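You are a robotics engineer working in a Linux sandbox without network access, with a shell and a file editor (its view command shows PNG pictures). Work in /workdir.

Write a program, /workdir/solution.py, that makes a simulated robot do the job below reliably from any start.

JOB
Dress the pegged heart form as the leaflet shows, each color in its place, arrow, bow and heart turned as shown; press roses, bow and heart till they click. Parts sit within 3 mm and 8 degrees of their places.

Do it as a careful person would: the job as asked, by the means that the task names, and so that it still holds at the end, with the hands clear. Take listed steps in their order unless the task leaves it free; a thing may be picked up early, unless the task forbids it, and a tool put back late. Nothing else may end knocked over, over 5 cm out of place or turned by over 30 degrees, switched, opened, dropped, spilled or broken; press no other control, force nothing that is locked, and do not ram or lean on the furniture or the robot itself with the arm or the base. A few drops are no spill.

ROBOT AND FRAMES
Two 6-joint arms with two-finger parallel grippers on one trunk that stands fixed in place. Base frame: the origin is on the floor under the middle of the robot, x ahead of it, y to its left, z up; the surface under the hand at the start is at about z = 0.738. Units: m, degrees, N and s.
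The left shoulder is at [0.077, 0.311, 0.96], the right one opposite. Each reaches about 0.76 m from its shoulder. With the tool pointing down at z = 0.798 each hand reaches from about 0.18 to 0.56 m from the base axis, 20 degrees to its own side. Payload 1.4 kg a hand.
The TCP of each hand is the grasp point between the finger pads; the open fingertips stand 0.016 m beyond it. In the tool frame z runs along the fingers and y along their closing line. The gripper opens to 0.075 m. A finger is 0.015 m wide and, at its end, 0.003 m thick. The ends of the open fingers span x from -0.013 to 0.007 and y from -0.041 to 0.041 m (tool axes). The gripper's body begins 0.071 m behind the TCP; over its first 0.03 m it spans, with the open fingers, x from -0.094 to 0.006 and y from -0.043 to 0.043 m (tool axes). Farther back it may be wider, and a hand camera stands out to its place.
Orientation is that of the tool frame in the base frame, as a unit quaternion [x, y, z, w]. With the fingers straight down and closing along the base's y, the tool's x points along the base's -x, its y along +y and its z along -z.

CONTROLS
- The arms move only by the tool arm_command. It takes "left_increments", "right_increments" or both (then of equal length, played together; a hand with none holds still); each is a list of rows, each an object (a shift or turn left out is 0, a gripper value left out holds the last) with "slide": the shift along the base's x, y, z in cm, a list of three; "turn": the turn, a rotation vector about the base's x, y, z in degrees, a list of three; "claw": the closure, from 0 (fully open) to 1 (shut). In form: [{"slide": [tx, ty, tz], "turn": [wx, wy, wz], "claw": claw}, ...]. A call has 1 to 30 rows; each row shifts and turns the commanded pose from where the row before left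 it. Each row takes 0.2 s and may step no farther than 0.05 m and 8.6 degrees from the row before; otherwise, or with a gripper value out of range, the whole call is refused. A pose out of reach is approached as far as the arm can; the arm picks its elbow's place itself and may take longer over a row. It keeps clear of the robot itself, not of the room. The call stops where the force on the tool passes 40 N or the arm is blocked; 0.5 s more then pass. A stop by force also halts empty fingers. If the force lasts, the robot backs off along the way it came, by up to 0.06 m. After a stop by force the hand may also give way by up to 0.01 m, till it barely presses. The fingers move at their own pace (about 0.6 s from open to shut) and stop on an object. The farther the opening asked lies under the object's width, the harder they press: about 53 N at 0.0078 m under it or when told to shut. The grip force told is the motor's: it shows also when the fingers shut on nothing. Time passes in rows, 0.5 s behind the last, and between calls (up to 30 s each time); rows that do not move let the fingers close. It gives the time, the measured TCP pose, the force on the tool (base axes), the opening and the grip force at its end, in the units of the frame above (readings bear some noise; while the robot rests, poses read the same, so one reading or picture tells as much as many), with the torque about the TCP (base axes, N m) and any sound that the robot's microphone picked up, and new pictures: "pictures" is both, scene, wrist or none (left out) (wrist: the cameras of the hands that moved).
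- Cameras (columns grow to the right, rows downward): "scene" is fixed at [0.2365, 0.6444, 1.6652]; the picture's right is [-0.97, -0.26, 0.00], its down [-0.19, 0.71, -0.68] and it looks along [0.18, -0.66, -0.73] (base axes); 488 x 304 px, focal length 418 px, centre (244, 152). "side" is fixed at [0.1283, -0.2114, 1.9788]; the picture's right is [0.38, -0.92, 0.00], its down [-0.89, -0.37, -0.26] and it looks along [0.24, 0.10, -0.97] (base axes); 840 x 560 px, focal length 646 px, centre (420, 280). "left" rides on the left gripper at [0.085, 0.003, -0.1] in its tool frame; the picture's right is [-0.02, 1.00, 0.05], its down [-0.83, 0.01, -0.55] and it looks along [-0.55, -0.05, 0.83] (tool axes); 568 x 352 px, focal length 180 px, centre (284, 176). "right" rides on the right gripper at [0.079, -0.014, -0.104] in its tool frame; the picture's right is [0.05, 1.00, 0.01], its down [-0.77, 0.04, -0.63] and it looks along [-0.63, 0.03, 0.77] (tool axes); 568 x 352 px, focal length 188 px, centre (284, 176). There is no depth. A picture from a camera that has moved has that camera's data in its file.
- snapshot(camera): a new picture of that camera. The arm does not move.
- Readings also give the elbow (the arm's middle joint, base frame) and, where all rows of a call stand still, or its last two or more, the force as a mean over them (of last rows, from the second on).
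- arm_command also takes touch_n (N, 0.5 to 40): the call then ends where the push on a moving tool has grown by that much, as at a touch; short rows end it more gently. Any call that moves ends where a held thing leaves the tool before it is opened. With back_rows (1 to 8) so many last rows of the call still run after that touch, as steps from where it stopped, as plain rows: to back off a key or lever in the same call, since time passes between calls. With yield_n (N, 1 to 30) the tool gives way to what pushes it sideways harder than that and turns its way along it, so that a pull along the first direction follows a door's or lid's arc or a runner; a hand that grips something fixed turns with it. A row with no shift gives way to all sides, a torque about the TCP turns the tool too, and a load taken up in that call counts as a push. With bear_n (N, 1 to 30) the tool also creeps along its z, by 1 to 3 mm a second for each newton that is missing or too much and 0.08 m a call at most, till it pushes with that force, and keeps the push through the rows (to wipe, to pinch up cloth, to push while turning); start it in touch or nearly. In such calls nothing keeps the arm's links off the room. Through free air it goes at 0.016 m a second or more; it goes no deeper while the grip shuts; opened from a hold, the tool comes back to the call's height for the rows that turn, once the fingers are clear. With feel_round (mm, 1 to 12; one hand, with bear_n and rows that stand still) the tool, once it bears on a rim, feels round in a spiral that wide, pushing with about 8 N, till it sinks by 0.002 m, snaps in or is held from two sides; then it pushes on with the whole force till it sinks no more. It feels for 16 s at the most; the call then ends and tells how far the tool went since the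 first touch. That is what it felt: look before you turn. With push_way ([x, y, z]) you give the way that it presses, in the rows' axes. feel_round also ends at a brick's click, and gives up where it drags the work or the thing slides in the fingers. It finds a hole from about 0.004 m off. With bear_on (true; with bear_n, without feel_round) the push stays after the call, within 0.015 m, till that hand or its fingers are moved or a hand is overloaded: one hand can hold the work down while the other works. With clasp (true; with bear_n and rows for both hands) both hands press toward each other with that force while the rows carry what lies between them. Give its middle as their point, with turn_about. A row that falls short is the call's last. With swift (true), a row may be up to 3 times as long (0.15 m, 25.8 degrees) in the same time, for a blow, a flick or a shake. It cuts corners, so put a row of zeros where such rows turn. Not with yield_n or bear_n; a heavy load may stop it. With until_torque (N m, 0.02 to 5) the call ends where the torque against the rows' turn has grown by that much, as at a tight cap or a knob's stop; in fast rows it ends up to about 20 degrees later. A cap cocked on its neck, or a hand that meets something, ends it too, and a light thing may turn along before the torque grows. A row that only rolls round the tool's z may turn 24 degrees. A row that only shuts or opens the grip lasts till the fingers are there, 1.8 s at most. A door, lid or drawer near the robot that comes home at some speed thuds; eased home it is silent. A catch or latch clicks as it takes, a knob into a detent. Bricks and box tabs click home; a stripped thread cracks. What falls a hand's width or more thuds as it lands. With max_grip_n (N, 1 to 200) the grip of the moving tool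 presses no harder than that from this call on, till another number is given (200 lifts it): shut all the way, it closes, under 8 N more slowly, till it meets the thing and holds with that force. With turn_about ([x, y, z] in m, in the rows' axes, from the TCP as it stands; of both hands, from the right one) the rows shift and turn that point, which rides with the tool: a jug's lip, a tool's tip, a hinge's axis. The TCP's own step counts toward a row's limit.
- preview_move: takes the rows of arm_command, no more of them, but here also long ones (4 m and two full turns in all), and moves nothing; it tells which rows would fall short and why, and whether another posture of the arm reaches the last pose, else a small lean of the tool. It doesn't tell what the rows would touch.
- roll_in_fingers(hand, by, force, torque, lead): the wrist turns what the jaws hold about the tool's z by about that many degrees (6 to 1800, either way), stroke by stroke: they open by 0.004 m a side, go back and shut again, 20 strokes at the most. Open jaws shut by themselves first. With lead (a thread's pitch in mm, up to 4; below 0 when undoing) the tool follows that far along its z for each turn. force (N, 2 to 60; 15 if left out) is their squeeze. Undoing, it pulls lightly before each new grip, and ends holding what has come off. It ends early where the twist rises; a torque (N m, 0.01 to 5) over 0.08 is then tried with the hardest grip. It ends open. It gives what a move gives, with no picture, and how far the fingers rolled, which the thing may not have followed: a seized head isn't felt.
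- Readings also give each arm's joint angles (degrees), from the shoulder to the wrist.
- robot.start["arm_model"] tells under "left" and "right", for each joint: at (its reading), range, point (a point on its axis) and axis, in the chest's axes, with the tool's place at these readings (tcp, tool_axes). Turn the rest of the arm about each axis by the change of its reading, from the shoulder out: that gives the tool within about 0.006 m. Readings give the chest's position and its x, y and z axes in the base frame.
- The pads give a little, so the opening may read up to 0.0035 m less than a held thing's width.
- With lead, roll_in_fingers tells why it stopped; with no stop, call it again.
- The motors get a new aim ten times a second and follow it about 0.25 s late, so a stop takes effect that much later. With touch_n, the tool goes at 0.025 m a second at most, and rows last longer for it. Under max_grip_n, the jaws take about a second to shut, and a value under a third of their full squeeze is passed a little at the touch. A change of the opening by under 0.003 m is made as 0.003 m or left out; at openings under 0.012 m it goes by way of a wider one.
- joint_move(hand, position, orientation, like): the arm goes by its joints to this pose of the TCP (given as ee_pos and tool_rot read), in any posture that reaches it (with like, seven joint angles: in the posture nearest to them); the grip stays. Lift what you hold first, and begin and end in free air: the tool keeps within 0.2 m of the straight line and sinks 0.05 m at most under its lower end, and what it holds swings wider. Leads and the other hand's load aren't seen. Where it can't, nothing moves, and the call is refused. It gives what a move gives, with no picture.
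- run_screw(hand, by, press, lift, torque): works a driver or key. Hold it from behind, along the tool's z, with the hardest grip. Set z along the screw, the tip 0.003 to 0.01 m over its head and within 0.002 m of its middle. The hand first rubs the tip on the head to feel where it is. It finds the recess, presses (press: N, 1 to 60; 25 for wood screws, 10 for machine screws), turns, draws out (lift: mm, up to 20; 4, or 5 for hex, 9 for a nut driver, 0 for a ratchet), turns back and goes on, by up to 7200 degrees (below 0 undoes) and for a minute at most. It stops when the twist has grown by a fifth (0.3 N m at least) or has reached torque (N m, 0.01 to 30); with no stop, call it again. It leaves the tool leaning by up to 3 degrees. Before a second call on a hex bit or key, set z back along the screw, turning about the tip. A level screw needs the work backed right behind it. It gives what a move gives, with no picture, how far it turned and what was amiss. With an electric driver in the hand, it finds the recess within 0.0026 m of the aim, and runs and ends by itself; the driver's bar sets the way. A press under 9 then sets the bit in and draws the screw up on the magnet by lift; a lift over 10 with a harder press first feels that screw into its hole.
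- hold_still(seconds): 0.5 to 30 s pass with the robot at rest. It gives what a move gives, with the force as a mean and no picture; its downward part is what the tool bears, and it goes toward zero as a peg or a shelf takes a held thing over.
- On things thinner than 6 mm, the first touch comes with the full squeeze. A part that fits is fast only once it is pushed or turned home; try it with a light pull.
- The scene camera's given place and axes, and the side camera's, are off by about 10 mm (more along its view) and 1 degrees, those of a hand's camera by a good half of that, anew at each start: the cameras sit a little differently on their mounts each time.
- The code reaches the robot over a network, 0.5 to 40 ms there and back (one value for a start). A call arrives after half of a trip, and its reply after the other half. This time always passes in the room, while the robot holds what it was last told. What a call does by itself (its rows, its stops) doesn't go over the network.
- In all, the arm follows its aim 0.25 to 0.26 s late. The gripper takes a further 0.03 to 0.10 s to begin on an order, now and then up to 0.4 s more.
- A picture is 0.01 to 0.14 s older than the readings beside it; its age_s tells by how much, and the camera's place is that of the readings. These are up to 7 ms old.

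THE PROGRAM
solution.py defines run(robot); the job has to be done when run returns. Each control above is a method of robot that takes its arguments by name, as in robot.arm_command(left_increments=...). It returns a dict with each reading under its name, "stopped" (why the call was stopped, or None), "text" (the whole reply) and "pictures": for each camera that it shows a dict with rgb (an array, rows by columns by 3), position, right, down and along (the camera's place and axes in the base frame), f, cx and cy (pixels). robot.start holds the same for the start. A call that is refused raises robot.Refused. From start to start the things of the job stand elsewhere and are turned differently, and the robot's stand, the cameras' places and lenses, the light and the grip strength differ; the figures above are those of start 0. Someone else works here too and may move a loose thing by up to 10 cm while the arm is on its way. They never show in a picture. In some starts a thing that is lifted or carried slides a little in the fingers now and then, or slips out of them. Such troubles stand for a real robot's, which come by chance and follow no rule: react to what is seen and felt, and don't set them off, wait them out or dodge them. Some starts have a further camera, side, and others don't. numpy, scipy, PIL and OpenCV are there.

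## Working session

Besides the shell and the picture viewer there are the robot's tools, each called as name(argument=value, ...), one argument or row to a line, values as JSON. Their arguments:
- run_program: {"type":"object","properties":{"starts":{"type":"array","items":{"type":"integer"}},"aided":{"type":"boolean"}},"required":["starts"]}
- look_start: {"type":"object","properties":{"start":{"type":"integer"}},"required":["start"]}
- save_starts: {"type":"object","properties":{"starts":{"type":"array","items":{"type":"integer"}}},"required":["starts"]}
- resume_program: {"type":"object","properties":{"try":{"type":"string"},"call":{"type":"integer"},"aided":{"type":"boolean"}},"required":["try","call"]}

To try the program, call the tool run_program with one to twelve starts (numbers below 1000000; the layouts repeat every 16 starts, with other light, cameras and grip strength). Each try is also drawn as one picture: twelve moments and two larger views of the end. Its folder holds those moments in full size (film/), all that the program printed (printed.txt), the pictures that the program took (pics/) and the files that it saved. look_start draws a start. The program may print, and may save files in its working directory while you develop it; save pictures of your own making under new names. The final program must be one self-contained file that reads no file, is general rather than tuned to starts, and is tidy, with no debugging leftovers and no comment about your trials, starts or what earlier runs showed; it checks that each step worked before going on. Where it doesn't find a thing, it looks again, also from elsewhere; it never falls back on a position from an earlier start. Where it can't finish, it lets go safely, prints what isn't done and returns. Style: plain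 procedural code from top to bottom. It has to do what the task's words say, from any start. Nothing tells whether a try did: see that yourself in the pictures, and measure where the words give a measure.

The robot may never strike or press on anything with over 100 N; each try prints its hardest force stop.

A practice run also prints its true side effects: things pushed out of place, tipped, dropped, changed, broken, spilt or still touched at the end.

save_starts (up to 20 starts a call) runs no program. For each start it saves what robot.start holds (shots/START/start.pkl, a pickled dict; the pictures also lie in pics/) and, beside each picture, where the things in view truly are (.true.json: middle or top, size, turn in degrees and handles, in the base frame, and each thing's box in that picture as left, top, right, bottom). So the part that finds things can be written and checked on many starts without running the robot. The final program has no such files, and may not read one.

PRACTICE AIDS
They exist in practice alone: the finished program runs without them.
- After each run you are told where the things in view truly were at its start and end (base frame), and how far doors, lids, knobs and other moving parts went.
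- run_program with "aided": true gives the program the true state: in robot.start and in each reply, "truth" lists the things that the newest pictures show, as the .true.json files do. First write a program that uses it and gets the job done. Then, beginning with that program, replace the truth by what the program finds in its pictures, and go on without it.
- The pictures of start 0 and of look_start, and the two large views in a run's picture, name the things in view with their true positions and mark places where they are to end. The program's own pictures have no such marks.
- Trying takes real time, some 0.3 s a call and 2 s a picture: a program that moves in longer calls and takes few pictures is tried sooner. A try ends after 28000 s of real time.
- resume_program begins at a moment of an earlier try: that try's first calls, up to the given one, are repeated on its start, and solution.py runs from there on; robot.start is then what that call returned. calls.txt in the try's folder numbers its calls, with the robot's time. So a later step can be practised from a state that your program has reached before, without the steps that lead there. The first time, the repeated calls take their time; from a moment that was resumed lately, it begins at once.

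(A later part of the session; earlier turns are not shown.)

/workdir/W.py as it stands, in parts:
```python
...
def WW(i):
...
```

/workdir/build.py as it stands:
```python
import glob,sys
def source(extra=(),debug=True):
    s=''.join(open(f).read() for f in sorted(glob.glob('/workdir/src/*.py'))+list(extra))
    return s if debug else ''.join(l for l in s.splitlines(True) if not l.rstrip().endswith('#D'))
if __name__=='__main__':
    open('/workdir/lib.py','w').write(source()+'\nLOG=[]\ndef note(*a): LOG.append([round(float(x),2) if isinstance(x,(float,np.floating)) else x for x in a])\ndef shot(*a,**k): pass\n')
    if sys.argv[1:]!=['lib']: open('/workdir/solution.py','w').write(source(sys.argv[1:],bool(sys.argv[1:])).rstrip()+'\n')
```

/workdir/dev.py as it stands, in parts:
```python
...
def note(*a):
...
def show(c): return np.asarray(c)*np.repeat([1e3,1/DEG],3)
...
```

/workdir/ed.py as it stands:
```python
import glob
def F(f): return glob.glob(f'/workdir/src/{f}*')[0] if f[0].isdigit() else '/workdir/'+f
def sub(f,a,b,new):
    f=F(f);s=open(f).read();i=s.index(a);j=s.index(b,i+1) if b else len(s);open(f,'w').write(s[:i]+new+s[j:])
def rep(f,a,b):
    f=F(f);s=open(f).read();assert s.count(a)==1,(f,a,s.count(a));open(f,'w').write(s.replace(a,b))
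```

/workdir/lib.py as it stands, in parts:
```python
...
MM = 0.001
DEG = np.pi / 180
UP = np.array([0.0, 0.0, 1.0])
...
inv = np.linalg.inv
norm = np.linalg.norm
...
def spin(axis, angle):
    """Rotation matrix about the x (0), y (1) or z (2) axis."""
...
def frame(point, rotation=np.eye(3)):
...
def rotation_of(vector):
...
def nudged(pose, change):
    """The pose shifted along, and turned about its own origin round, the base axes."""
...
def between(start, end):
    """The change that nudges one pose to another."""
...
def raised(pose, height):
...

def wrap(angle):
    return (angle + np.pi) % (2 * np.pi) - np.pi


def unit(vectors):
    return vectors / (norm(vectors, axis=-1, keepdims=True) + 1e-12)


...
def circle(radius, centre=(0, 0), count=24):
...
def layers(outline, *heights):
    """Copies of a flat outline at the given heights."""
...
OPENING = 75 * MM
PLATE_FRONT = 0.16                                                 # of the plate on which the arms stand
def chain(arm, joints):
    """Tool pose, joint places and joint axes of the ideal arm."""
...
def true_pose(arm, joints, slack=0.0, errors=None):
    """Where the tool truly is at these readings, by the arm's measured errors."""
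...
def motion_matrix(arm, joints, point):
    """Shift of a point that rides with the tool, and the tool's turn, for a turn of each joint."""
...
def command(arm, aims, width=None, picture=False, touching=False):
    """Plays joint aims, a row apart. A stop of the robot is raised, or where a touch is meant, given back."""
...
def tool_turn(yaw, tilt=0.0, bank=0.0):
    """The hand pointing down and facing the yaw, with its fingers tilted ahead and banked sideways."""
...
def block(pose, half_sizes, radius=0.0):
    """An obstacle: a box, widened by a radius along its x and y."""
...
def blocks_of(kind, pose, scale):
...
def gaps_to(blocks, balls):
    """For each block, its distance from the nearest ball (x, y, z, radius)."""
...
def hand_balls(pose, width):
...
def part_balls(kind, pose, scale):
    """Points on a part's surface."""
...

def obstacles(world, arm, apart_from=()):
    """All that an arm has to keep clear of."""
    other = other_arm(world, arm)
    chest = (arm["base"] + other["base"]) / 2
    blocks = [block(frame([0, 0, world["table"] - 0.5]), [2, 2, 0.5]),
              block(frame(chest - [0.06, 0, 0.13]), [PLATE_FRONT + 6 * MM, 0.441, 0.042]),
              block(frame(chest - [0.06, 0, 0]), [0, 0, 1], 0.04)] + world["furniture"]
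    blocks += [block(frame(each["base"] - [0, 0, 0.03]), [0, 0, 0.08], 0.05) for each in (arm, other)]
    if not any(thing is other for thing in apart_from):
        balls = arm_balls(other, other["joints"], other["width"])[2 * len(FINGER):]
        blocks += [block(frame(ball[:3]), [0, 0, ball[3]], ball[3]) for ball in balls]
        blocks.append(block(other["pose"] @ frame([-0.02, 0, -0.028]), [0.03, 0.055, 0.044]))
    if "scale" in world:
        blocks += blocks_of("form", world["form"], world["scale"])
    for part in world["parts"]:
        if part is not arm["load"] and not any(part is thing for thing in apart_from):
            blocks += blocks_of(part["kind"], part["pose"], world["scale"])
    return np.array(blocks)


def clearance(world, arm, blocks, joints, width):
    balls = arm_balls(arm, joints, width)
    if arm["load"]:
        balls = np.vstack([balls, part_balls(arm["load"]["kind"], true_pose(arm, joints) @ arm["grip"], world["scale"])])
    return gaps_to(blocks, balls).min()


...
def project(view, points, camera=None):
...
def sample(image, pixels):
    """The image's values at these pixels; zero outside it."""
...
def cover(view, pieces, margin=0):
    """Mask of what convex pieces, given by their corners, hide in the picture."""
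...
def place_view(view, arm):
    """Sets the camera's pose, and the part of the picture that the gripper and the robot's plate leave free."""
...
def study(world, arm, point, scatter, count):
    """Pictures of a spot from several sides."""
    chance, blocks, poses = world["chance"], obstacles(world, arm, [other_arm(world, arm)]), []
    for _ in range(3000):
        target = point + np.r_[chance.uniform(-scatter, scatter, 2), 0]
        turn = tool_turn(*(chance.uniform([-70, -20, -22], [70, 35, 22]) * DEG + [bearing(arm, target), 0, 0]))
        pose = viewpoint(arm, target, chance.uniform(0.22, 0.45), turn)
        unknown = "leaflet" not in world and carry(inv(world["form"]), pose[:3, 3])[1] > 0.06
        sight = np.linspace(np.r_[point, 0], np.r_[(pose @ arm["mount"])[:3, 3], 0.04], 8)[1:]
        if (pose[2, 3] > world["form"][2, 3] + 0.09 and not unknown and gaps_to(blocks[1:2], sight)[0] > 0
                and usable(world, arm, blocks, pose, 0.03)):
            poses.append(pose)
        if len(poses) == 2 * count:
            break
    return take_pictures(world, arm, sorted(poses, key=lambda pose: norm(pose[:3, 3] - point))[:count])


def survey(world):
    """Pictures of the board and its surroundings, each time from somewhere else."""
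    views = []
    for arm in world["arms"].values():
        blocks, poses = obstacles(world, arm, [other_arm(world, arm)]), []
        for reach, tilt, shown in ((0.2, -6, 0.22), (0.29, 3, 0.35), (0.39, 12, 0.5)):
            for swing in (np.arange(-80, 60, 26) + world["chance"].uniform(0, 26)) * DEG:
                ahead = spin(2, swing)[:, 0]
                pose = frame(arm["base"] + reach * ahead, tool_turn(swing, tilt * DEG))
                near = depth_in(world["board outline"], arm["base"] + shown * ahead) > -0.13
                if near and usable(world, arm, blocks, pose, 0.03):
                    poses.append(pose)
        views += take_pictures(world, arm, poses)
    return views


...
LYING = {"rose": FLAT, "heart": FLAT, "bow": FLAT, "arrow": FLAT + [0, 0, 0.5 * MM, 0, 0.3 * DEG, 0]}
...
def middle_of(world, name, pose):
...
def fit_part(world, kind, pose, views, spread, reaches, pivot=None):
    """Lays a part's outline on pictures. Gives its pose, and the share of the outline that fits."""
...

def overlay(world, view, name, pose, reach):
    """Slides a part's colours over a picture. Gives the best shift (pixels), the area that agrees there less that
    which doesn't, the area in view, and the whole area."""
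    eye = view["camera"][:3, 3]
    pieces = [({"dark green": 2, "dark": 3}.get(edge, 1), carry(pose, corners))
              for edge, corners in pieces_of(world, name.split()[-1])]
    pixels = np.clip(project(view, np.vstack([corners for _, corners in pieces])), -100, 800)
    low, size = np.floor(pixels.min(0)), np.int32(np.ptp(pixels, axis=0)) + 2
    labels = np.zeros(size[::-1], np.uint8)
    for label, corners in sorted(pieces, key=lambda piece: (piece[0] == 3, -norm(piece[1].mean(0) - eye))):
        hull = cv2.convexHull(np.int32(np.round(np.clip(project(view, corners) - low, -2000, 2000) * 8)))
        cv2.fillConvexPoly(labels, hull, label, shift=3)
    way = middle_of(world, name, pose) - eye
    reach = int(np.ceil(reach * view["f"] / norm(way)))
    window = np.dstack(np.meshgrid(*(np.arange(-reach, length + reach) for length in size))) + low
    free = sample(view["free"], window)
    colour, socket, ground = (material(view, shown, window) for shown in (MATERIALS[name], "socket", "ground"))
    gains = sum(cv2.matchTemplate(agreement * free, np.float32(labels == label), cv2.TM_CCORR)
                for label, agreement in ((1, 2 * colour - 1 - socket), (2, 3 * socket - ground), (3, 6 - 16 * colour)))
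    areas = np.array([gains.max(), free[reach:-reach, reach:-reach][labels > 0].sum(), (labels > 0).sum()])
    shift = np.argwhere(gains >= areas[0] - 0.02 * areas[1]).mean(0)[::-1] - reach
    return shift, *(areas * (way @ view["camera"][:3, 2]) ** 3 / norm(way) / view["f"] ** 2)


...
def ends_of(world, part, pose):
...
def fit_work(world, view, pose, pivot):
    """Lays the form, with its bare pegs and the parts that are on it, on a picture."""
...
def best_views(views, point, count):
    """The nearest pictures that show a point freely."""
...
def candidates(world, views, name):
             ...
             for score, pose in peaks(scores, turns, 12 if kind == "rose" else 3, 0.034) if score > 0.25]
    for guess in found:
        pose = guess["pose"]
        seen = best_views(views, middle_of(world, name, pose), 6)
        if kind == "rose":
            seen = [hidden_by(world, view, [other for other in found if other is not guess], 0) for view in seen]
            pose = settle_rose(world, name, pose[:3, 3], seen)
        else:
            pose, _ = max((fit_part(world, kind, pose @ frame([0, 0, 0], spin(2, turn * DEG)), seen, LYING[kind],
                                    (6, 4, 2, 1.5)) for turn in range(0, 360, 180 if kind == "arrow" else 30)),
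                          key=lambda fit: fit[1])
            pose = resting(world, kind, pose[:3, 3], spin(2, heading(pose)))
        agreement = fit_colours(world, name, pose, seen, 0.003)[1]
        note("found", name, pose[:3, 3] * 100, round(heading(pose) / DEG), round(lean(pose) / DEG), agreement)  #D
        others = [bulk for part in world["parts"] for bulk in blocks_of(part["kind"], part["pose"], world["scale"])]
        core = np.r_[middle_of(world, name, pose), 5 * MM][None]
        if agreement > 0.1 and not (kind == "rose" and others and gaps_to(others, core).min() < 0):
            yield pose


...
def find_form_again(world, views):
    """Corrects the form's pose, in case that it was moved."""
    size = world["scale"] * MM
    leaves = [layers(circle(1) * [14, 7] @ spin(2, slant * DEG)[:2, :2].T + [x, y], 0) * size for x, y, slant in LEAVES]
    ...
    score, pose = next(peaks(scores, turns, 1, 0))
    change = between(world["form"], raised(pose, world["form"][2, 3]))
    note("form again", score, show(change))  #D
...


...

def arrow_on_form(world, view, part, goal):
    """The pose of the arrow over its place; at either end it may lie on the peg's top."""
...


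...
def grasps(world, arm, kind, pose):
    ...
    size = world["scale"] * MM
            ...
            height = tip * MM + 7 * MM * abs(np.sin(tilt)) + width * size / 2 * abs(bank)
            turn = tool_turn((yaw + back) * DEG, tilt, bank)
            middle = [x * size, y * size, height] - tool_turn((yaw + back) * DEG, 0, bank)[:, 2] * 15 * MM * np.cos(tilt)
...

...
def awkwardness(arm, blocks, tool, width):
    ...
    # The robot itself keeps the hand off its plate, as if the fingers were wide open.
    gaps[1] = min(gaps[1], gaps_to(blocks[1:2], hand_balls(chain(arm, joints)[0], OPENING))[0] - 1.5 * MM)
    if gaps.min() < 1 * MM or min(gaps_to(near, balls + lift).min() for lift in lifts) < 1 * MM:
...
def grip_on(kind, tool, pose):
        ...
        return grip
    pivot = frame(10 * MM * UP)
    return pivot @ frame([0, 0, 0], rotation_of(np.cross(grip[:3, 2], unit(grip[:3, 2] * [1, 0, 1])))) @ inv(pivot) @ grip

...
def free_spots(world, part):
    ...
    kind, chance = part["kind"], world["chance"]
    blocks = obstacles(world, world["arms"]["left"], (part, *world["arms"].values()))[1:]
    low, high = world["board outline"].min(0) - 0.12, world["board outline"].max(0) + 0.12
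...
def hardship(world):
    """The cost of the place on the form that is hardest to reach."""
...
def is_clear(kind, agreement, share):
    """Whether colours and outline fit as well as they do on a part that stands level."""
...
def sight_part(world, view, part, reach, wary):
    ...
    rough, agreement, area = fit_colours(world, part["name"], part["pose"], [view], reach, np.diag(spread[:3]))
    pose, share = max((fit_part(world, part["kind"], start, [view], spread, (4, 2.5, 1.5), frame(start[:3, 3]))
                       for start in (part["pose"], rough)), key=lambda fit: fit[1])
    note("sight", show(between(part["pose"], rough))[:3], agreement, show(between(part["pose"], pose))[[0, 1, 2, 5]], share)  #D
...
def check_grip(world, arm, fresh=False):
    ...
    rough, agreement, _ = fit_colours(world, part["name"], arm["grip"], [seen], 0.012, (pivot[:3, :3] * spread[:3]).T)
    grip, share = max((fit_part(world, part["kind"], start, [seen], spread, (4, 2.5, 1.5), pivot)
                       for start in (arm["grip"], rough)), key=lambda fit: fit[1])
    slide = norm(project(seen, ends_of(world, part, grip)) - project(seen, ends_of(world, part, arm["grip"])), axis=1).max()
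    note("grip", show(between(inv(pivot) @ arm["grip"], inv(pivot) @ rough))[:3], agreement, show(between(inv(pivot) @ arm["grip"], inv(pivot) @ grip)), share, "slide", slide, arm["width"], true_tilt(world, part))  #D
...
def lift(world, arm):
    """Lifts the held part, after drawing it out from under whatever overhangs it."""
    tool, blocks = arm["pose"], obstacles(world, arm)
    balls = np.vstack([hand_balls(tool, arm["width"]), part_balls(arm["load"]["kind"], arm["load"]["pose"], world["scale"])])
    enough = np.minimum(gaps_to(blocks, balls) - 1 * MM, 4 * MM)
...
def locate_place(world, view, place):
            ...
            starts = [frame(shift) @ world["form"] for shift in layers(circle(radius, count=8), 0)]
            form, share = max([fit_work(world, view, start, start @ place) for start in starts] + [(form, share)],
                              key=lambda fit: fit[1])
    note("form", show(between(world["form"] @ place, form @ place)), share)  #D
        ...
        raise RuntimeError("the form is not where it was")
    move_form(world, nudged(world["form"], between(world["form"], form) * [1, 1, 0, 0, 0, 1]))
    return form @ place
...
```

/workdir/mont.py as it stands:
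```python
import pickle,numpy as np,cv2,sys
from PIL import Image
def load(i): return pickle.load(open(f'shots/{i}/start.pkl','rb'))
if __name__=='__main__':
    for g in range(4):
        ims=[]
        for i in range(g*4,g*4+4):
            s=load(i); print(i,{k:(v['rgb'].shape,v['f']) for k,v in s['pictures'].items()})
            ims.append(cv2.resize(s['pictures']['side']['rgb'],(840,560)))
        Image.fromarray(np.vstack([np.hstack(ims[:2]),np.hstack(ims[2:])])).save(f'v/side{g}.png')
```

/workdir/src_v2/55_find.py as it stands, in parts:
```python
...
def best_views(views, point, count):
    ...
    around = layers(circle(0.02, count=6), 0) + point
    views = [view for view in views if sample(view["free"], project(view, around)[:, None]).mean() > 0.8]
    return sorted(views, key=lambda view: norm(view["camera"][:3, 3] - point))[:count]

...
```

```bash
cd /workdir && python3 build.py && awk 'length>120 {print FILENAME": "FNR": "length}' src/*.py | wc -l; for f in src/*.py; do grep -v '#D$' $f | awk -v f=$f 'length>120 {print substr(f,5,2)": "$0}'; done; python3 - <<'E'
import ast,re
s=open('solution.py').read();t=ast.parse(s)
names=[]
for n in t.body:
    if isinstance(n,ast.FunctionDef): names.append(n.name)
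    elif isinstance(n,ast.Assign):
        for g in n.targets: names+=[x.id for x in ast.walk(g) if isinstance(x,ast.Name)]
    elif isinstance(n,(ast.Import,ast.ImportFrom)): names+=[a.asname or a.name for a in n.names]
print([n for n in names if len(re.findall(r'\b'+n+r'\b',s))<2])
print(len(s.splitlines()))
E
python3 -m pyflakes solution.py 2>&1 | head
```

```text
28
15: ROSE_TILTS = {0: 0.0, 30: 0.25, 62: 0.15, 98: 0.25, 148: 0.15, 180: 0.15}    # how a rose may lie, and how unlikely that is
15: MATERIALS = {"red rose": "red", "pink rose": "pale", "cream rose": "pale", "heart": "red", "bow": "teal", "arrow": "pale"}
25:                 + [[x, side * y, z, radius] for x, y, z, radius in ((-88, 50, -74, 10), (68, 8, -104, 15), (86, 9, -124, 12))
25:         balls = np.vstack([balls, part_balls(arm["load"]["kind"], true_pose(arm, joints) @ arm["grip"], world["scale"])])
55:         weight = view["free"] * cv2.resize(np.float32((steep - 0.3).clip(0) ** 2 / (view["camera"][2, 3] - height)), size)
55:     if gaps_to(blocks_of("form", world["form"], world["scale"]), np.r_[point[:2], world["board"] + MM, 0][None]).min() < 0:
55:     views = sorted((view for view in views if sample(view["free"], project(view, around)[:, None]).mean() > 0.8), key=distance)
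55:     masks = [(view, cover(view, [bloom]) * view["free"]) for view in best_views(views, middle_of(world, "rose", pose), 5)]
55:     return max((fit_part(world, "arrow", start, [view], spread, (5, 3, 2, 1.5)) for start in starts), key=lambda fit: fit[1])[0]
60: BANKS = {"form": (0,), "heart": (0,), "bow": (0, 15, -15, 20, -20), "arrow": (0, 9, -9)}    # banked, the hand reaches farther
60:             middle = [x * size, y * size, height] - tool_turn((yaw + back) * DEG, 0, bank)[:, 2] * 15 * MM * np.cos(tilt)
60:     return pivot @ frame([0, 0, 0], rotation_of(np.cross(grip[:3, 2], unit(grip[:3, 2] * [1, 0, 1])))) @ inv(pivot) @ grip
60:                     moves.append(dict(cost=cost + extra, arm=arm, part=part, hold=inv(pose) @ tool, width=width, goal=goal))
60:     tilts = np.sign(slant) * np.array([48, 42, 36, 30]) * DEG if upset else slant - np.sign(slant) * np.array([0, 6]) * DEG
60:                     best = dict(cost=cost + extra, arm=arm, part=part, hold=inv(pose) @ tool, width=width, goal=goal, rest=rest)
60:     """The best way to slide the form a little so that its places are easier to reach: arm, tool pose, shift; or None."""
60:     things = world["furniture"] + [bulk for part in world["parts"] for bulk in blocks_of(part["kind"], part["pose"], world["scale"])]
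60:         if gaps_to(things, part_balls("form", after["form"], world["scale"])).min() > 0.012 and (cost := hardship(after)) < present - 1:
70: PLAY = {"rose": (0.5, 0.01), "heart": (0.7, 6), "bow": (0.7, 6), "arrow": (0.7, 3)}    # likely pitch and yaw in the fingers
70:     if agreement < 0.15 or (part["kind"] != "rose" and share < 0.5) or (wary and level and not is_clear(part["kind"], agreement, share)):
70:     slide = norm(project(seen, ends_of(world, part, grip)) - project(seen, ends_of(world, part, arm["grip"])), axis=1).max()
70:     balls = np.vstack([hand_balls(tool, arm["width"]), part_balls(arm["load"]["kind"], arm["load"]["pose"], world["scale"])])
70:     command(arm, np.linspace(start, start - shoulder * drop / motion_matrix(arm, arm["joints"], point)[2, 1], 6), touching=True)
70:     """Pushes the held part straight down; where it sinks below a height, harder and harder. Tells whether it clicked."""
70:     return command(arm, [np.where(shoulder, over, here)] + [over + lead] * 3 + [on + z * rise for z in (1.5, -1.5, -5, -8)],
70:     move_form(world, nudged(world["form"], between(world["form"], arm["pose"] @ inv(tool) @ world["form"]) * [1, 1, 0, 0, 0, 1]))
['wrap']
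2010
python3.13: No module named pyflakes
```

```bash
cd /workdir && sed -n 75,220p src/30_vision.py; cat src/40_calib.py
```

```text
BOARD_COLOUR = np.float32([110, 119, 129])
TINTS = {"green": (-0.6, 1, -0.4), "warm": (1, 0, -1), "red": (1, -0.5, -0.5), "teal": (-1, 0.6, 0.4)}


def tint(view, name):
    """Map of how strongly each pixel has a colour, whatever the brightness of the light."""
    if name not in view["maps"]:
        rgb = cv2.GaussianBlur(view["rgb"] * view["balance"], (0, 0), 0.6)
        grey = rgb.mean(2)
        if name == "dark":
            values = -np.log(grey + 40)
        elif name == "dark green":
            values = tint(view, "green") - 0.5 * grey / (cv2.GaussianBlur(grey, (0, 0), 8) + 10)
        elif name == "pale":
            values = tint(view, "red") + 0.5 * grey / (cv2.GaussianBlur(grey, (0, 0), 12) + 10)
        else:
            values = rgb @ np.float32(TINTS[name]) / (cv2.GaussianBlur(grey, (0, 0), 4) + 10)
        view["maps"][name] = values.astype(np.float32)
    return view["maps"][name]


def ramp(values, start, end):
    return np.clip((values - start) / (end - start), 0, 1)


def material(view, name, pixels=None):
    """How surely these pixels, or all, show a material, by their colour beside the board's."""
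    if "materials" not in view["maps"]:
        rgb = cv2.GaussianBlur(view["rgb"] * view["balance"] / BOARD_COLOUR, (0, 0), 0.6) + 0.05
        redness, blueness, light = np.log([rgb[..., 0] / rgb[..., 1], rgb[..., 2] / rgb[..., 1], rgb.mean(2)])
        hue, glare = redness + 0.6 * blueness, ramp((view["rgb"] + np.float32([0, 35, 35])).min(2), 245, 252)
        red, teal = ramp(redness, 0.6, 1.0), ramp(redness, -0.15, -0.35) * ramp(blueness - redness, -0.05, 0.1)
        warm = np.maximum(ramp(redness - 0.15 * blueness + 0.05 * light, 0.05, 0.1), glare)
        warm *= ramp(light, -1.1, -0.8) * ramp(hue, -0.15, -0.08) * (1 - red)
        pale = warm * np.maximum(ramp(hue, 0.11, 0.05), ramp(hue + 0.25 * light, 0.17, 0.25)).clip(0.4)
        ground = ramp(abs(redness + 0.02), 0.1, 0.06) * ramp(abs(blueness + 0.07), 0.2, 0.13) * ramp(light, -0.7, -0.4)
        shares = {
            "red": red, "scarlet": red * ramp(light - 0.5 * redness, -1.45, -1.15), "teal": teal,
            "pale": pale, "pink": warm * ramp(hue, 0.06, 0.14), "white": pale * ramp(light, 0, 0.25),
            "socket": ramp(hue, -0.15, -0.25) * (1 - teal),
            "ground": ground * (1 - glare), "board": ground * ramp(blueness, -0.09, -0.04) * ramp(light, 0.4, 0.3)}
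        view["maps"]["materials"] = {key: np.uint8(share * 255 + 0.5) for key, share in shares.items()}
    image = view["maps"]["materials"][name]
    return (image if pixels is None else sample(image, pixels)) / np.float32(255)


def find_edges(view, name, pixels, normals, reach):
    """Along each normal, the pixel where the map falls most steeply, and by how much it falls."""
    if not len(pixels):
        return pixels, np.zeros(0)
    offsets = np.arange(-reach - 1.5, reach + 1.6, 0.5)
    values = sample(tint(view, name), pixels[:, None] + offsets[:, None] * normals[:, None])
    falls, offsets = (values[:, :-4] + values[:, 1:-3] - values[:, 3:-1] - values[:, 4:]) / 2, offsets[2:-2]
    peaks = (falls[:, 1:-1] >= falls[:, :-2]) & (falls[:, 1:-1] >= falls[:, 2:])
    best = np.argmax(peaks * falls[:, 1:-1] * (1 - 0.4 * (offsets[1:-1] / (reach + 0.5)) ** 2), 1)
    each = np.arange(len(best))
    before, at, after = falls[each, best], falls[each, best + 1], falls[each, best + 2]
    offset = offsets[best + 1] + np.clip(0.25 * (after - before) / np.maximum(2 * at - before - after, 1e-9), -0.5, 0.5)
    return pixels + offset[:, None] * normals, at * peaks[each, best]


def picture_normals(view, points, tangents):
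    """Pixels of edge points, and there the direction to the right of the edge."""
    pixels = project(view, points)
    along = unit(project(view, points + 0.1 * MM * unit(tangents)) - pixels)
    return pixels, np.c_[-along[:, 1], along[:, 0]]


def robust_step(misses, x, spread, noise):
    """Improves x so that the misses (pixels) vanish, disregarding outliers; x is held to zero by its spread.

    Gives x and the information matrix of the misses."""
    value, slope = jacobian(misses, x)
    slope, scaled, step = slope * spread, x / spread, np.zeros(len(x))
    for width in (4 * noise, 2 * noise, noise, noise):
        weights = 1 / (width ** 2 + (value + slope @ step) ** 2)
        information = slope.T @ (weights[:, None] * slope)
        step = -np.linalg.solve(information + np.eye(len(x)), slope.T @ (weights * value) + scaled)
    return x + step * spread, information / np.outer(spread, spread)


def silhouette(view, pieces, pose, spacing=2.0):
    """Points on the visible outline of convex pieces: for each piece its map's name, the points, their normals."""
    hulls = []
    for name, corners in pieces:
        placed = carry(pose, corners)
        depth = (placed - view["camera"][:3, 3]) @ view["camera"][:3, 2]
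        if depth.min() > 0.02:
            pixels = project(view, placed)
            order = cv2.convexHull(pixels.astype(np.float32), returnPoints=False)[:, 0]
            sides = np.roll(pixels[order], -1, 0) - pixels[order]
            hulls.append(dict(name=name, corners=corners[order], pixels=pixels[order], lengths=norm(sides, axis=1),
                              normals=unit(np.c_[sides[:, 1], -sides[:, 0]]),
                              distance=norm(placed.mean(0) - view["camera"][:3, 3])))
    outlines = []
    for hull in hulls:
        ends = np.cumsum(hull["lengths"])
        along = np.arange(spacing / 2, ends[-1], max(spacing, ends[-1] / 150))
        side = np.searchsorted(ends, along)
        share = ((ends[side] - along) / hull["lengths"][side])[:, None]
        points = share * hull["corners"][side] + (1 - share) * np.roll(hull["corners"], -1, 0)[side]
        normals = hull["normals"][side]
        outside = project(view, carry(pose, points)) + 1.5 * normals
        seen = np.ones(len(points), bool)
        for other in hulls:
            if other is not hull and (other["name"] == hull["name"] or other["distance"] < hull["distance"]):
                seen &= (outside @ other["normals"].T - (other["pixels"] * other["normals"]).sum(1)).max(1) > 0
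        outlines.append((hull["name"], points[seen], normals[seen]))
    return outlines


def fit_edges(views, edges, pose, pivot, spread, reaches):
    """Lays a thing's edges on pictures, by shifting and turning it in the frame of the pivot.

    edges(view, pose) gives each kind of edge: its map's name, its points, and their normals in the picture, which are
    the shorter the less they count. Gives the pose, its information matrix, how many points fit, and of how many."""
    change, lever = np.zeros(6), inv(pivot) @ pose
    for reach in reaches:
        placed, matches, tried = pivot @ twist(change) @ lever, [], 0
        for view in views:
            for name, points, normals in edges(view, placed):
                pixels, across = project(view, carry(placed, points)), unit(normals)
                seen = sample(view["free"], pixels[:, None] + across[:, None] * [[-1], [1]]).min(1) > 0.9
                found, fall = find_edges(view, name, pixels[seen], across[seen], reach)
                matches.append((view, *np.hsplit(np.c_[points[seen], found, normals[seen]][fall > 0.06], [3, 5])))
                tried += seen.sum()
        if tried < 8:
            return pose, np.zeros((6, 6)), 0, 8

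        def misses(x):
            moved = pivot @ twist(x) @ lever
            return np.concatenate([((project(view, carry(moved, points)) - found) * normals).sum(1)
                                   for view, points, found, normals in matches])
        change, information = robust_step(misses, change, spread, max(0.4, reach / 5))
    return pivot @ twist(change) @ lever, information, (np.abs(misses(change)) < 0.75).sum(), tried


# ---------------------------------------------------------------- measuring the robot against the form

# Outline of the right hand's shut fingers, and of the slide that rides with the first, in the tool frame.
FINGER_LINES = [
    (-1, [[6.3, -23.2, -70.8], [7.1, -22.6, -55.1], [8.7, -20.5, -50.9], [8.4, -6.0, -16.0], [8.1, -4.4, -6.0],
          [8.2, -1.3, 10.8], [6.2, 0.5, 13.0]], 0),
    (1, [[6.1, 0.4, 13.3], [7.9, 1.9, 10.9], [7.8, 4.9, -6.0], [7.9, 6.6, -15.6], [8.1, 21.4, -51.4],
         [7.9, 23.6, -56.5], [7.7, 23.8, -63.2]], 0),
    (-1, [[6.2, 0.5, 13.0], [-7.8, 0.2, 13.1], [-37.8, -0.1, -34.9]], 60),
    (1, [[-45.1, 2.1, -30.7], [-6.1, 0.5, 13.8], [6.1, 0.4, 13.3]], 60),
    (-1, [[6.8, 4.4, -65.4], [6.7, 34.4, -65.7]], 60)]


def finger_edges(arm, width):
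    """Points on the fingers' outline at this opening, and the outline's direction there."""
    points, tangents = [], []
    for side, corners, seen_from in FINGER_LINES:
        corners = np.array(corners) + [0, side * width / MM / 2, 0]
        for a, b in zip(corners, corners[1:]) if width >= (seen_from - 5) * MM else ():
            count = int(np.clip(norm(b - a) / 3, 2, 8))
            points += [a + (b - a) * (i + 0.5) / count for i in range(count)]
            tangents += [b - a] * count
    mirror = np.array([1, -arm["side"], 1]) * MM
    return points * mirror, tangents * mirror * arm["side"]


def measure_mount(arm, views):
    """Finds how the camera sits on the hand from the fingers' outline, open and shut."""
    blends = []
    for group in ([v for v in views if v["width"] > 0.07], [v for v in views if v["width"] < 0.003]):
        if group:
            blends.append(dict(group[0], rgb=np.mean([v["rgb"] for v in group], 0, np.float32), maps={},
                               width=np.mean([v["width"] for v in group])))
    change, spread = np.zeros(6), np.array([4 * MM, 4 * MM, 10 * MM, 0.7 * DEG, 0.7 * DEG, 0.7 * DEG])
    for reach in (30, 20, 12, 12, 6, 3, 2, 2):
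        matches = []
        for view in blends:
            view["camera"] = arm["mount"] @ twist(change)
            points, tangents = finger_edges(arm, view["width"])
            pixels, normals = picture_normals(view, points, tangents)
            found, fall = find_edges(view, "dark", pixels, normals, reach)
            matches.append((view, points, found, normals * (fall > 0.12)[:, None]))

        def misses(x):
            return np.concatenate([((project(view, points, arm["mount"] @ twist(x)) - found) * normals).sum(1)
                                   for view, points, found, normals in matches])
        change = robust_step(misses, change, spread, max(0.3, reach / 6))[0]
    arm["mount"] = arm["mount"] @ twist(change)


def spot_form(view, height):
    """Searches a picture for the ring of leaves. Gives the pose of a form of nominal size, or None."""
    green = tint(view, "green")
    blobs = (green - cv2.blur(green, (25, 25)) > 0.07) & (view["free"] > 0) & (green > 0.12)
    _, _, stats, centres = cv2.connectedComponentsWithStats(blobs.astype(np.uint8), connectivity=4)
    ways = on_level(view, centres, height) - view["camera"][:3, 3]
    areas = stats[:, 4] * (ways @ view["camera"][:3, 2]) ** 3 / view["f"] ** 2 / np.abs(ways[:, 2]) / MM ** 2
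    likely = (areas > 110) & (areas < 650) & (stats[:, 4] > 6) & (norm(ways, axis=1) < 0.65)
    centres, spots = centres[likely], (ways[likely] + view["camera"][:3, 3])[:, :2] @ [1, 1j]
    leaves = layers(LEAVES[:, :2], 0) * MM
    ring, guesses = leaves[:, :2] @ [1, 1j], []
    for (a, b), skip in itertools.product(itertools.permutations(spots, 2), (1, 2)):
        if 0.04 * skip < abs(b - a) < 0.08 * skip:
            turn = (b - a) / (np.roll(ring, -skip) - ring)
            gaps = np.abs((a + turn[:, None] * (ring - ring[:, None]))[..., None] - spots)
            scores = np.exp(-(gaps.min(2) / 0.014) ** 2).sum(1) * (np.abs(np.log(np.abs(turn))) < 0.3)
            guesses += [(scores[i], gaps[i]) for i in np.argsort(-scores)[:2]]
    best, best_score = None, 6.0
    for _, gaps in sorted(guesses, key=lambda guess: -guess[0])[:12]:
        paired, partner = gaps.min(1) < 0.015, gaps.argmin(1)
        if paired.sum() < 4:
            continue
        turn, middle = np.linalg.lstsq(np.c_[ring, np.ones(14)][paired], spots[partner[paired]], rcond=None)[0]
        pose, change = frame([middle.real, middle.imag, height], spin(2, np.angle(turn))), np.zeros(6)
        for _ in range(4):
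            def misses(x):
                return (project(view, carry(nudged(pose, x), leaves)) - centres[partner])[paired].ravel()
            change = robust_step(misses, change, np.repeat([0.04, 0.1], 3), 1.5)[0]
            gaps = norm(project(view, carry(nudged(pose, change), leaves))[:, None] - centres, axis=2)
            paired, partner = gaps.min(1) < 5, gaps.argmin(1)
        score = np.exp(-(gaps.min(1) / 2.5) ** 2).sum()
        if score > best_score and lean(nudged(pose, change)) < 15 * DEG:
            best, best_score = nudged(pose, change), score
    return best


def form_outline(view, pose, scale=1.0):
    """The leaves' edges and the band's: at its top where its side faces away, at its foot where that side shows."""
    local, outlines = dict(view, camera=inv(pose) @ view["camera"]), []
    for name, points, outward in FORM_EDGES:
        points = points * scale * MM
        shows = (name == "warm") & (((local["camera"][:3, 3] - points) * outward).sum(1, keepdims=True) > 0)
        points = points - shows * UP * (FORM_HEIGHT - 0.7) * scale * MM
        outlines.append((name, points, picture_normals(local, points, np.cross(UP, outward))[1] * (1 - 0.6 * shows)))
    return outlines


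def sight_form(view, world):
    """Notes in a view where its picture shows the form, taking the form to be of nominal size."""
    loose = np.repeat([0.03, 0.1], 3)
    guess = spot_form(view, world["form"][2, 3])
    if guess is not None:
        pose, information, fitting, tried = fit_edges([view], form_outline, guess, view["camera"], loose, (4, 2, 1.5))
        if fitting >= max(60, 0.6 * tried):
            doubt = 2 * inv(information + np.diag(loose ** -2)) + np.diag(np.repeat([0.5 * MM, 0.06 * DEG], 3) ** 2)
            view["sighting"] = (inv(pose) @ view["camera"], np.linalg.cholesky(inv(doubt)).T)
    return "sighting" in view


def calibrate(world, views):
    """Finds the form's pose and size and both arms' errors from all pictures that show the form."""
    arms, seen = world["arms"], [view for view in views if "sighting" in view]
    spread = np.r_[np.array([1, 1, 1.5, 3, 2, 4]) * DEG, [8 * MM] * 3, np.array([0.03, 0.12, 0.18, 0.1]) * DEG]
    guess = seen[-1]["camera"] @ inv(seen[-1]["sighting"][0])

    def unpack(x):
        form = frame(guess[:3, 3] + 0.1 * x[:3], spin(2, heading(guess) + x[3]))
        return form, 1 + 0.06 * x[4], {"left": x[5:18] * spread, "right": x[18:] * spread}

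    def misses(x):
        form, scale, errors = unpack(x)
        rows = [x]
        for view in seen:
            arm, (camera, weights) = arms[view["hand"]], view["sighting"]
            by_joints = true_pose(arm, view["joints"], view["slack"], errors[arm["name"]]) @ arm["mount"]
            off = inv(form @ frame(camera[:3, 3] * scale, camera[:3, :3])) @ by_joints
            miss = weights @ np.r_[off[:3, 3], off[2, 1], off[0, 2], off[1, 0]]
            rows.append(miss / (1 + miss @ miss / 50) ** 0.25)
        return np.concatenate(rows)
    result = least_squares(misses, np.zeros(31), method="lm", ftol=1e-4)
    world["form"], world["scale"], errors = unpack(result.x)
    world["board"] = world["form"][2, 3] - FORM_HEIGHT * MM * world["scale"]
    for name, arm in arms.items():
        arm["errors"] = errors[name]
        arm["pose"] = true_pose(arm, arm["joints"], arm["slack"])
    for view in views:
        place_view(view, arms[view["hand"]])
    return np.median(np.abs(result.fun[31:]))
```

```bash
cd /workdir && cat > /tmp/e.py <<'E'
from ed import *
sub('10','def wrap(angle)','def unit','')
rep('15','''ROSE_TILTS = {0: 0.0, 30: 0.25, 62: 0.15, 98: 0.25, 148: 0.15, 180: 0.15}    # how a rose may lie, and how unlikely that is
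''','''ROSE_TILTS = {0: 0.0, 30: 0.25, 62: 0.15, 98: 0.25, 148: 0.15, 180: 0.15}    # how a rose may lie, each with a penalty
''')
rep('15','''"cream rose": "pale", "heart": "red", "bow"''','''"cream rose": "pale",
             "heart": "red", "bow"''')
rep('25','''                + [[x, side * y, z, radius] for x, y, z, radius in ((-88, 50, -74, 10), (68, 8, -104, 15), (86, 9, -124, 12))
                   for side in (1, -1)]) * MM''','''                + [[x, side * y, z, radius] for side in (1, -1)
                   for x, y, z, radius in ((-88, 50, -74, 10), (68, 8, -104, 15), (86, 9, -124, 12))]) * MM''')
rep('25','''        balls = np.vstack([balls, part_balls(arm["load"]["kind"], true_pose(arm, joints) @ arm["grip"], world["scale"])])''',
'''        pose = true_pose(arm, joints) @ arm["grip"]
        balls = np.vstack([balls, part_balls(arm["load"]["kind"], pose, world["scale"])])''')
rep('25','''def obstacles(world''','''def plate_block(arm):
    return block(frame(np.subtract(arm["chest"], [0, 0, 0.13])), [PLATE_FRONT + 6 * MM, 0.441, 0.042])


def part_blocks(world, parts):
    return [bulk for part in parts for bulk in blocks_of(part["kind"], part["pose"], world["scale"])]


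def obstacles(world''')
E
PYTHONPATH=. python3 /tmp/e.py; python3 - <<'E'
from W import *
for i in (0,3,9):
    w=WW(i);a=w['arms']['left'];b=w['arms']['right'];print(a['chest'],(a['base']+b['base'])*500)
E
```

```text
[0.0, 0.0, 0.96] [ 60.   0. 960.]
[-0.0001, 0.0, 0.9599] [ 59.9   0.  959.9]
[0.0001, -0.0, 0.9599] [ 60.1   0.  959.9]
```

```bash
cd /workdir && cat > /tmp/e.py <<'E'
from ed import *
sub('25','''    chest = (arm["base"] + other["base"]) / 2''','''    blocks += [block(frame(each["base"]''','''    blocks = [block(frame([0, 0, world["table"] - 0.5]), [2, 2, 0.5]),
              block(frame(arm["chest"] - 0.13 * UP), [PLATE_FRONT + 6 * MM, 0.441, 0.042]),
              block(frame(arm["chest"]), [0, 0, 1], 0.04)] + world["furniture"]
''')
sub('25','def plate_block','def part_blocks','')
rep('25','''def obstacles(world, arm, apart_from=()):
    """All that an arm has to keep clear of."""''','''TABLE_BLOCK, PLATE_BLOCK = 0, 1


def obstacles(world, arm, apart_from=()):
    """All that an arm has to keep clear of, beginning with the table, the robot's plate and its mast."""''')
sub('25','''    for part in world["parts"]:
        if part is not arm["load"]''','def clearance','''    parts = [part for part in world["parts"] if not any(part is thing for thing in (arm["load"], *apart_from))]
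    return np.array(blocks + part_blocks(world, parts))


''')
rep('45','gaps_to(blocks[1:2], sight)[0] > 0','gaps_to(blocks, sight)[PLATE_BLOCK] > 0')
rep('60','''    gaps[1] = min(gaps[1], gaps_to(blocks[1:2], hand_balls(chain(arm, joints)[0], OPENING))[0] - 1.5 * MM)''',
'''    wide = hand_balls(chain(arm, joints)[0], OPENING)
    gaps[PLATE_BLOCK] = min(gaps[PLATE_BLOCK], gaps_to([blocks[PLATE_BLOCK]], wide)[0] - 1.5 * MM)''')
rep('60','''    blocks = obstacles(world, world["arms"]["left"], (part, *world["arms"].values()))[1:]''',
'''    blocks = np.delete(obstacles(world, world["arms"]["left"], (part, *world["arms"].values())), TABLE_BLOCK, 0)''')
rep('55','''        weight = view["free"] * cv2.resize(np.float32((steep - 0.3).clip(0) ** 2 / (view["camera"][2, 3] - height)), size)''',
'''        worth = (steep - 0.3).clip(0) ** 2 / (view["camera"][2, 3] - height)
        weight = view["free"] * cv2.resize(np.float32(worth), size)''')
rep('55','''    if gaps_to(blocks_of("form", world["form"], world["scale"]), np.r_[point[:2], world["board"] + MM, 0][None]).min() < 0:''',
'''    probe = np.r_[point[:2], world["board"] + MM, 0][None]
    if gaps_to(blocks_of("form", world["form"], world["scale"]), probe).min() < 0:''')
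rep('55','''    views = sorted((view for view in views if sample(view["free"], project(view, around)[:, None]).mean() > 0.8), key=distance)''',
'''    views = [view for view in views if sample(view["free"], project(view, around)[:, None]).mean() > 0.8]
    views.sort(key=distance)''')
rep('55','''    masks = [(view, cover(view, [bloom]) * view["free"]) for view in best_views(views, middle_of(world, "rose", pose), 5)]''',
'''    masks = [(view, cover(view, [bloom]) * view["free"])
             for view in best_views(views, middle_of(world, "rose", pose), 5)]''')
rep('55','''    return max((fit_part(world, "arrow", start, [view], spread, (5, 3, 2, 1.5)) for start in starts), key=lambda fit: fit[1])[0]''',
'''    return best_fit(fit_part(world, "arrow", start, [view], spread, (5, 3, 2, 1.5)) for start in starts)[0]''')
rep('55','''            pose, _ = max((fit_part(world, kind, pose @ frame([0, 0, 0], spin(2, turn * DEG)), seen, LYING[kind],
                                    (6, 4, 2, 1.5)) for turn in range(0, 360, 180 if kind == "arrow" else 30)),
                          key=lambda fit: fit[1])
''','''            starts = [pose @ frame([0, 0, 0], spin(2, turn * DEG))
                      for turn in range(0, 360, 180 if kind == "arrow" else 30)]
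            pose, _ = best_fit(fit_part(world, kind, start, seen, LYING[kind], (6, 4, 2, 1.5)) for start in starts)
''')
rep('55','''        others = [bulk for part in world["parts"] for bulk in blocks_of(part["kind"], part["pose"], world["scale"])]
        core = np.r_[middle_of(world, name, pose), 5 * MM][None]
''','''        others, core = part_blocks(world, world["parts"]), np.r_[middle_of(world, name, pose), 5 * MM][None]
''')
rep('50','''def overlay(world''','''def best_fit(fits):
    return max(fits, key=lambda fit: fit[1])


def overlay(world''')
rep('60','''BANKS = {"form": (0,), "heart": (0,), "bow": (0, 15, -15, 20, -20), "arrow": (0, 9, -9)}    # banked, the hand reaches farther''',
'''# Banked sideways, the hand reaches farther.
BANKS = {"form": (0,), "heart": (0,), "bow": (0, 15, -15, 20, -20), "arrow": (0, 9, -9)}''')
sub('60','''            turn = tool_turn((yaw + back) * DEG, tilt, bank)''','''        return
''','''            turn, untilted = tool_turn((yaw + back) * DEG, tilt, bank), tool_turn((yaw + back) * DEG, 0, bank)
            tool = pose @ frame([x * size, y * size, height] - untilted[:, 2] * 15 * MM * np.cos(tilt), turn)
            yield tool, width * size, cost + ((tilt / DEG - 5) / 30) ** 2 + abs(bank / DEG) / 1.5
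''')
rep('60','''    pivot = frame(10 * MM * UP)
    return pivot @ frame([0, 0, 0], rotation_of(np.cross(grip[:3, 2], unit(grip[:3, 2] * [1, 0, 1])))) @ inv(pivot) @ grip''',
'''    pivot, turn = 10 * MM * UP, rotation_of(np.cross(grip[:3, 2], unit(grip[:3, 2] * [1, 0, 1])))
    return frame(pivot, turn) @ frame(-pivot) @ grip''')
rep('60','''                    moves.append(dict(cost=cost + extra, arm=arm, part=part, hold=inv(pose) @ tool, width=width, goal=goal))''',
'''                    moves.append(dict(cost=cost + extra, arm=arm, part=part, hold=inv(pose) @ tool, width=width,
                                      goal=goal))''')
rep('60','''    tilts = np.sign(slant) * np.array([48, 42, 36, 30]) * DEG if upset else slant - np.sign(slant) * np.array([0, 6]) * DEG''',
'''    tilts = np.sign(slant) * (np.array([48, 42, 36, 30]) * DEG if upset else abs(slant) - np.array([0, 6]) * DEG)''')
rep('60','''                    best = dict(cost=cost + extra, arm=arm, part=part, hold=inv(pose) @ tool, width=width, goal=goal, rest=rest)''',
'''                    best = dict(cost=cost + extra, arm=arm, part=part, hold=inv(pose) @ tool, width=width,
                                goal=goal, rest=rest)''')
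sub('60','''    """The best way to slide the form''','''            for arm in world["arms"].values():
                blocks = obstacles(after''','''    """The best way to slide the form a little, where its places are hard to reach: arm, tool pose, shift; or None."""
    present, moves = hardship(world), []
    things = world["furniture"] + part_blocks(world, world["parts"])
    for shift in layers(circle(0.03, count=8), 0) if present > 6 else ():
        after = dict(world, form=frame(shift) @ world["form"])
        room = gaps_to(things, part_balls("form", after["form"], world["scale"])).min()
        if room > 0.012 and (cost := hardship(after)) < present - 1:
''')
rep('70','''PLAY = {"rose": (0.5, 0.01), "heart": (0.7, 6), "bow": (0.7, 6), "arrow": (0.7, 3)}    # likely pitch and yaw in the fingers''',
'''# By how many degrees a part is likely to pitch and yaw between the fingers.
PLAY = {"rose": (0.5, 0.01), "heart": (0.7, 6), "bow": (0.7, 6), "arrow": (0.7, 3)}''')
rep('70','''    if agreement < 0.15 or (part["kind"] != "rose" and share < 0.5) or (wary and level and not is_clear(part["kind"], agreement, share)):''',
'''    doubtful = wary and level and not is_clear(part["kind"], agreement, share)
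    if doubtful or agreement < 0.15 or (part["kind"] != "rose" and share < 0.5):''')
rep('70','''    pose, share = max((fit_part(world, part["kind"], start, [view], spread, (4, 2.5, 1.5), frame(start[:3, 3]))
                       for start in (part["pose"], rough)), key=lambda fit: fit[1])''',
'''    pose, share = best_fit(fit_part(world, part["kind"], start, [view], spread, (4, 2.5, 1.5), frame(start[:3, 3]))
                           for start in (part["pose"], rough))''')
rep('70','''    grip, share = max((fit_part(world, part["kind"], start, [seen], spread, (4, 2.5, 1.5), pivot)
                       for start in (arm["grip"], rough)), key=lambda fit: fit[1])
    slide = norm(project(seen, ends_of(world, part, grip)) - project(seen, ends_of(world, part, arm["grip"])), axis=1).max()''',
'''    grip, share = best_fit(fit_part(world, part["kind"], start, [seen], spread, (4, 2.5, 1.5), pivot)
                           for start in (arm["grip"], rough))
    before, after = (project(seen, ends_of(world, part, each)) for each in (arm["grip"], grip))
    slide = norm(after - before, axis=1).max()''')
rep('70','''    tool, blocks = arm["pose"], obstacles(world, arm)
    balls = np.vstack([hand_balls(tool, arm["width"]), part_balls(arm["load"]["kind"], arm["load"]["pose"], world["scale"])])''',
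'''    tool, part, blocks = arm["pose"], arm["load"], obstacles(world, arm)
    balls = np.vstack([hand_balls(tool, arm["width"]), part_balls(part["kind"], part["pose"], world["scale"])])''')
rep('70','''            form, share = max([fit_work(world, view, start, start @ place) for start in starts] + [(form, share)],
                              key=lambda fit: fit[1])''','''            form, share = best_fit([fit_work(world, view, start, start @ place) for start in starts] + [(form, share)])''')
rep('70','''    command(arm, np.linspace(start, start - shoulder * drop / motion_matrix(arm, arm["joints"], point)[2, 1], 6), touching=True)''',
'''    end = start - shoulder * drop / motion_matrix(arm, arm["joints"], point)[2, 1]
    command(arm, np.linspace(start, end, 6), touching=True)''')
rep('70','"""Pushes the held part straight down; where it sinks below a height, harder and harder. Tells whether it clicked."""',
'"""Pushes the held part straight down, and ever harder once it has sunk to a height. Tells whether it clicked."""')
rep('70','''    return command(arm, [np.where(shoulder, over, here)] + [over + lead] * 3 + [on + z * rise for z in (1.5, -1.5, -5, -8)],
                   touching=True)''','''    descent = [on + height * rise for height in (1.5, -1.5, -5, -8)]
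    return command(arm, [np.where(shoulder, over, here)] + [over + lead] * 3 + descent, touching=True)''')
rep('70','''    move_form(world, nudged(world["form"], between(world["form"], arm["pose"] @ inv(tool) @ world["form"]) * [1, 1, 0, 0, 0, 1]))''',
'''    move_form(world, arm["pose"] @ inv(tool) @ world["form"])''')
rep('70','''    move_form(world, nudged(world["form"], between(world["form"], form) * [1, 1, 0, 0, 0, 1]))''','''    move_form(world, form)''')
sub('55','''    change = between(world["form"], raised(pose''','def arrow_on_form','''    change = between(world["form"], pose)
    note("form again", score, show(change))  #D
    if score > 0.15 and (norm(change[:2]) > 5 * MM or abs(change[5]) > 2 * DEG):
        move_form(world, pose)


def move_form(world, pose):
    """Notes that the form, with all that is on it, has slid over the board to a pose."""
    world["form"] = nudged(world["form"], between(world["form"], pose) * [1, 1, 0, 0, 0, 1])
    for part in world["parts"]:
        if "place" in part:
            part["pose"] = world["form"] @ part["place"]


''')
rep('40','''        place_view(view, arms[view["hand"]])
    return np.median(np.abs(result.fun[31:]))
''','''        place_view(view, arms[view["hand"]])
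''')
E
PYTHONPATH=. python3 /tmp/e.py; for f in src/*.py; do grep -v '#D$' $f | awk -v f=$f 'length>120 {print substr(f,5,2)": "$0}'; done
python3 - <<'E'
import re
s=open('/workdir/build.py').read()
s=s.replace("s=''.join(open(f).read() for f in","s='\\n\\n'.join(open(f).read().strip('\\n')+'\\n' for f in")
open('/workdir/build.py','w').write(s)
E
python3 build.py dev.py; python3 -u q12.py 14 2>&1 | tail; cat leaf2.py | head -40; ls shots
```

```text
## 14
   bow [ 44.31 -38.77] R tilt15>15 roll57>49 w20 x-0 bank0 =3.5
from mont import *
from m import mont
c=[(303,53),(518,40),(516,168),(323,182)]
im=load(11)['pictures']['side']['rgb']
W,Hh=450,310
H=cv2.getPerspectiveTransform(np.float32(c),np.float32([(0,0),(W,0),(W,Hh),(0,Hh)]))
ref=cv2.warpPerspective(im,H,(W,Hh),flags=cv2.INTER_CUBIC)
S=cv2.SIFT_create();k0,d0=S.detectAndCompute(cv2.cvtColor(ref,cv2.COLOR_RGB2GRAY),None)
ims=[]
for i in list(range(32))+[35,45,1003,77777]:
    s=load(i)
    if 'side' not in s['pictures']: print(i,'noside');continue
    im=cv2.resize(s['pictures']['side']['rgb'],None,fx=2,fy=2,interpolation=cv2.INTER_CUBIC)
    k,d=S.detectAndCompute(cv2.cvtColor(im,cv2.COLOR_RGB2GRAY),None)
    m=[a for a,b in cv2.BFMatcher().knnMatch(d0,d,2) if a.distance<.8*b.distance]
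    Hm,ok=cv2.findHomography(np.float32([k[a.trainIdx].pt for a in m]),np.float32([k0[a.queryIdx].pt for a in m]),cv2.RANSAC,3)
    if ok.sum()<15: print(i,'few');continue
    o=cv2.warpPerspective(im,Hm,(W,Hh),flags=cv2.INTER_CUBIC);cv2.putText(o,str(i),(380,30),0,.8,(0,0,255),2);ims.append(o)
mont(ims[:16],4,'v/m.png');mont(ims[16:32],4,'v/m2.png')
0
1
10
1003
11
12
13
14
15
16
17
18
19
2
20
21
22
23
24
25
26
27
28
29
3
30
31
35
4
45
5
6
7
77777
8
9
```

save_starts(
  starts=[900000,900017,900034,900051,900068,900085,900102,900119,900136,900153,900170,900187,900204,900221,900238,900255],
)

```text
shots/900000: start.pkl, pics/000_scene.true.json, pics/000_right.true.json, pics/000_left.true.json, pics/000_side.true.json
shots/900017: start.pkl, pics/000_scene.true.json, pics/000_right.true.json, pics/000_left.true.json, pics/000_side.true.json
shots/900034: start.pkl, pics/000_scene.true.json, pics/000_right.true.json, pics/000_left.true.json, pics/000_side.true.json
shots/900051: start.pkl, pics/000_scene.true.json, pics/000_right.true.json, pics/000_left.true.json, pics/000_side.true.json
shots/900068: start.pkl, pics/000_scene.true.json, pics/000_right.true.json, pics/000_left.true.json, pics/000_side.true.json
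shots/900085: start.pkl, pics/000_scene.true.json, pics/000_right.true.json, pics/000_left.true.json, pics/000_side.true.json
shots/900102: start.pkl, pics/000_scene.true.json, pics/000_right.true.json, pics/000_left.true.json, pics/000_side.true.json
shots/900119: start.pkl, pics/000_scene.true.json, pics/000_right.true.json, pics/000_left.true.json, pics/000_side.true.json
shots/900136: start.pkl, pics/000_scene.true.json, pics/000_right.true.json, pics/000_left.true.json, pics/000_side.true.json
shots/900153: start.pkl, pics/000_scene.true.json, pics/000_right.true.json, pics/000_left.true.json, pics/000_side.true.json
shots/900170: start.pkl, pics/000_scene.true.json, pics/000_right.true.json, pics/000_left.true.json, pics/000_side.true.json
shots/900187: start.pkl, pics/000_scene.true.json, pics/000_right.true.json, pics/000_left.true.json, pics/000_side.true.json
shots/900204: start.pkl, pics/000_scene.true.json, pics/000_right.true.json, pics/000_left.true.json, pics/000_side.true.json
shots/900221: start.pkl, pics/000_scene.true.json, pics/000_right.true.json, pics/000_left.true.json, pics/000_side.true.json
shots/900238: start.pkl, pics/000_scene.true.json, pics/000_right.true.json, pics/000_left.true.json, pics/000_side.true.json
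shots/900255: start.pkl, pics/000_scene.true.json, pics/000_right.true.json, pics/000_left.true.json, pics/000_side.true.json
```

```bash
cd /workdir && rm -f v/m.png v/m2.png && sed -e 's/for i in list(range(32))+\[35,45,1003,77777\]:/for i in range(900000,900256,17):/' -e 's/;mont(ims\[16:32\].*//' leaf2.py > leaf3.py && python3 leaf3.py
```

```text
(no output)
```

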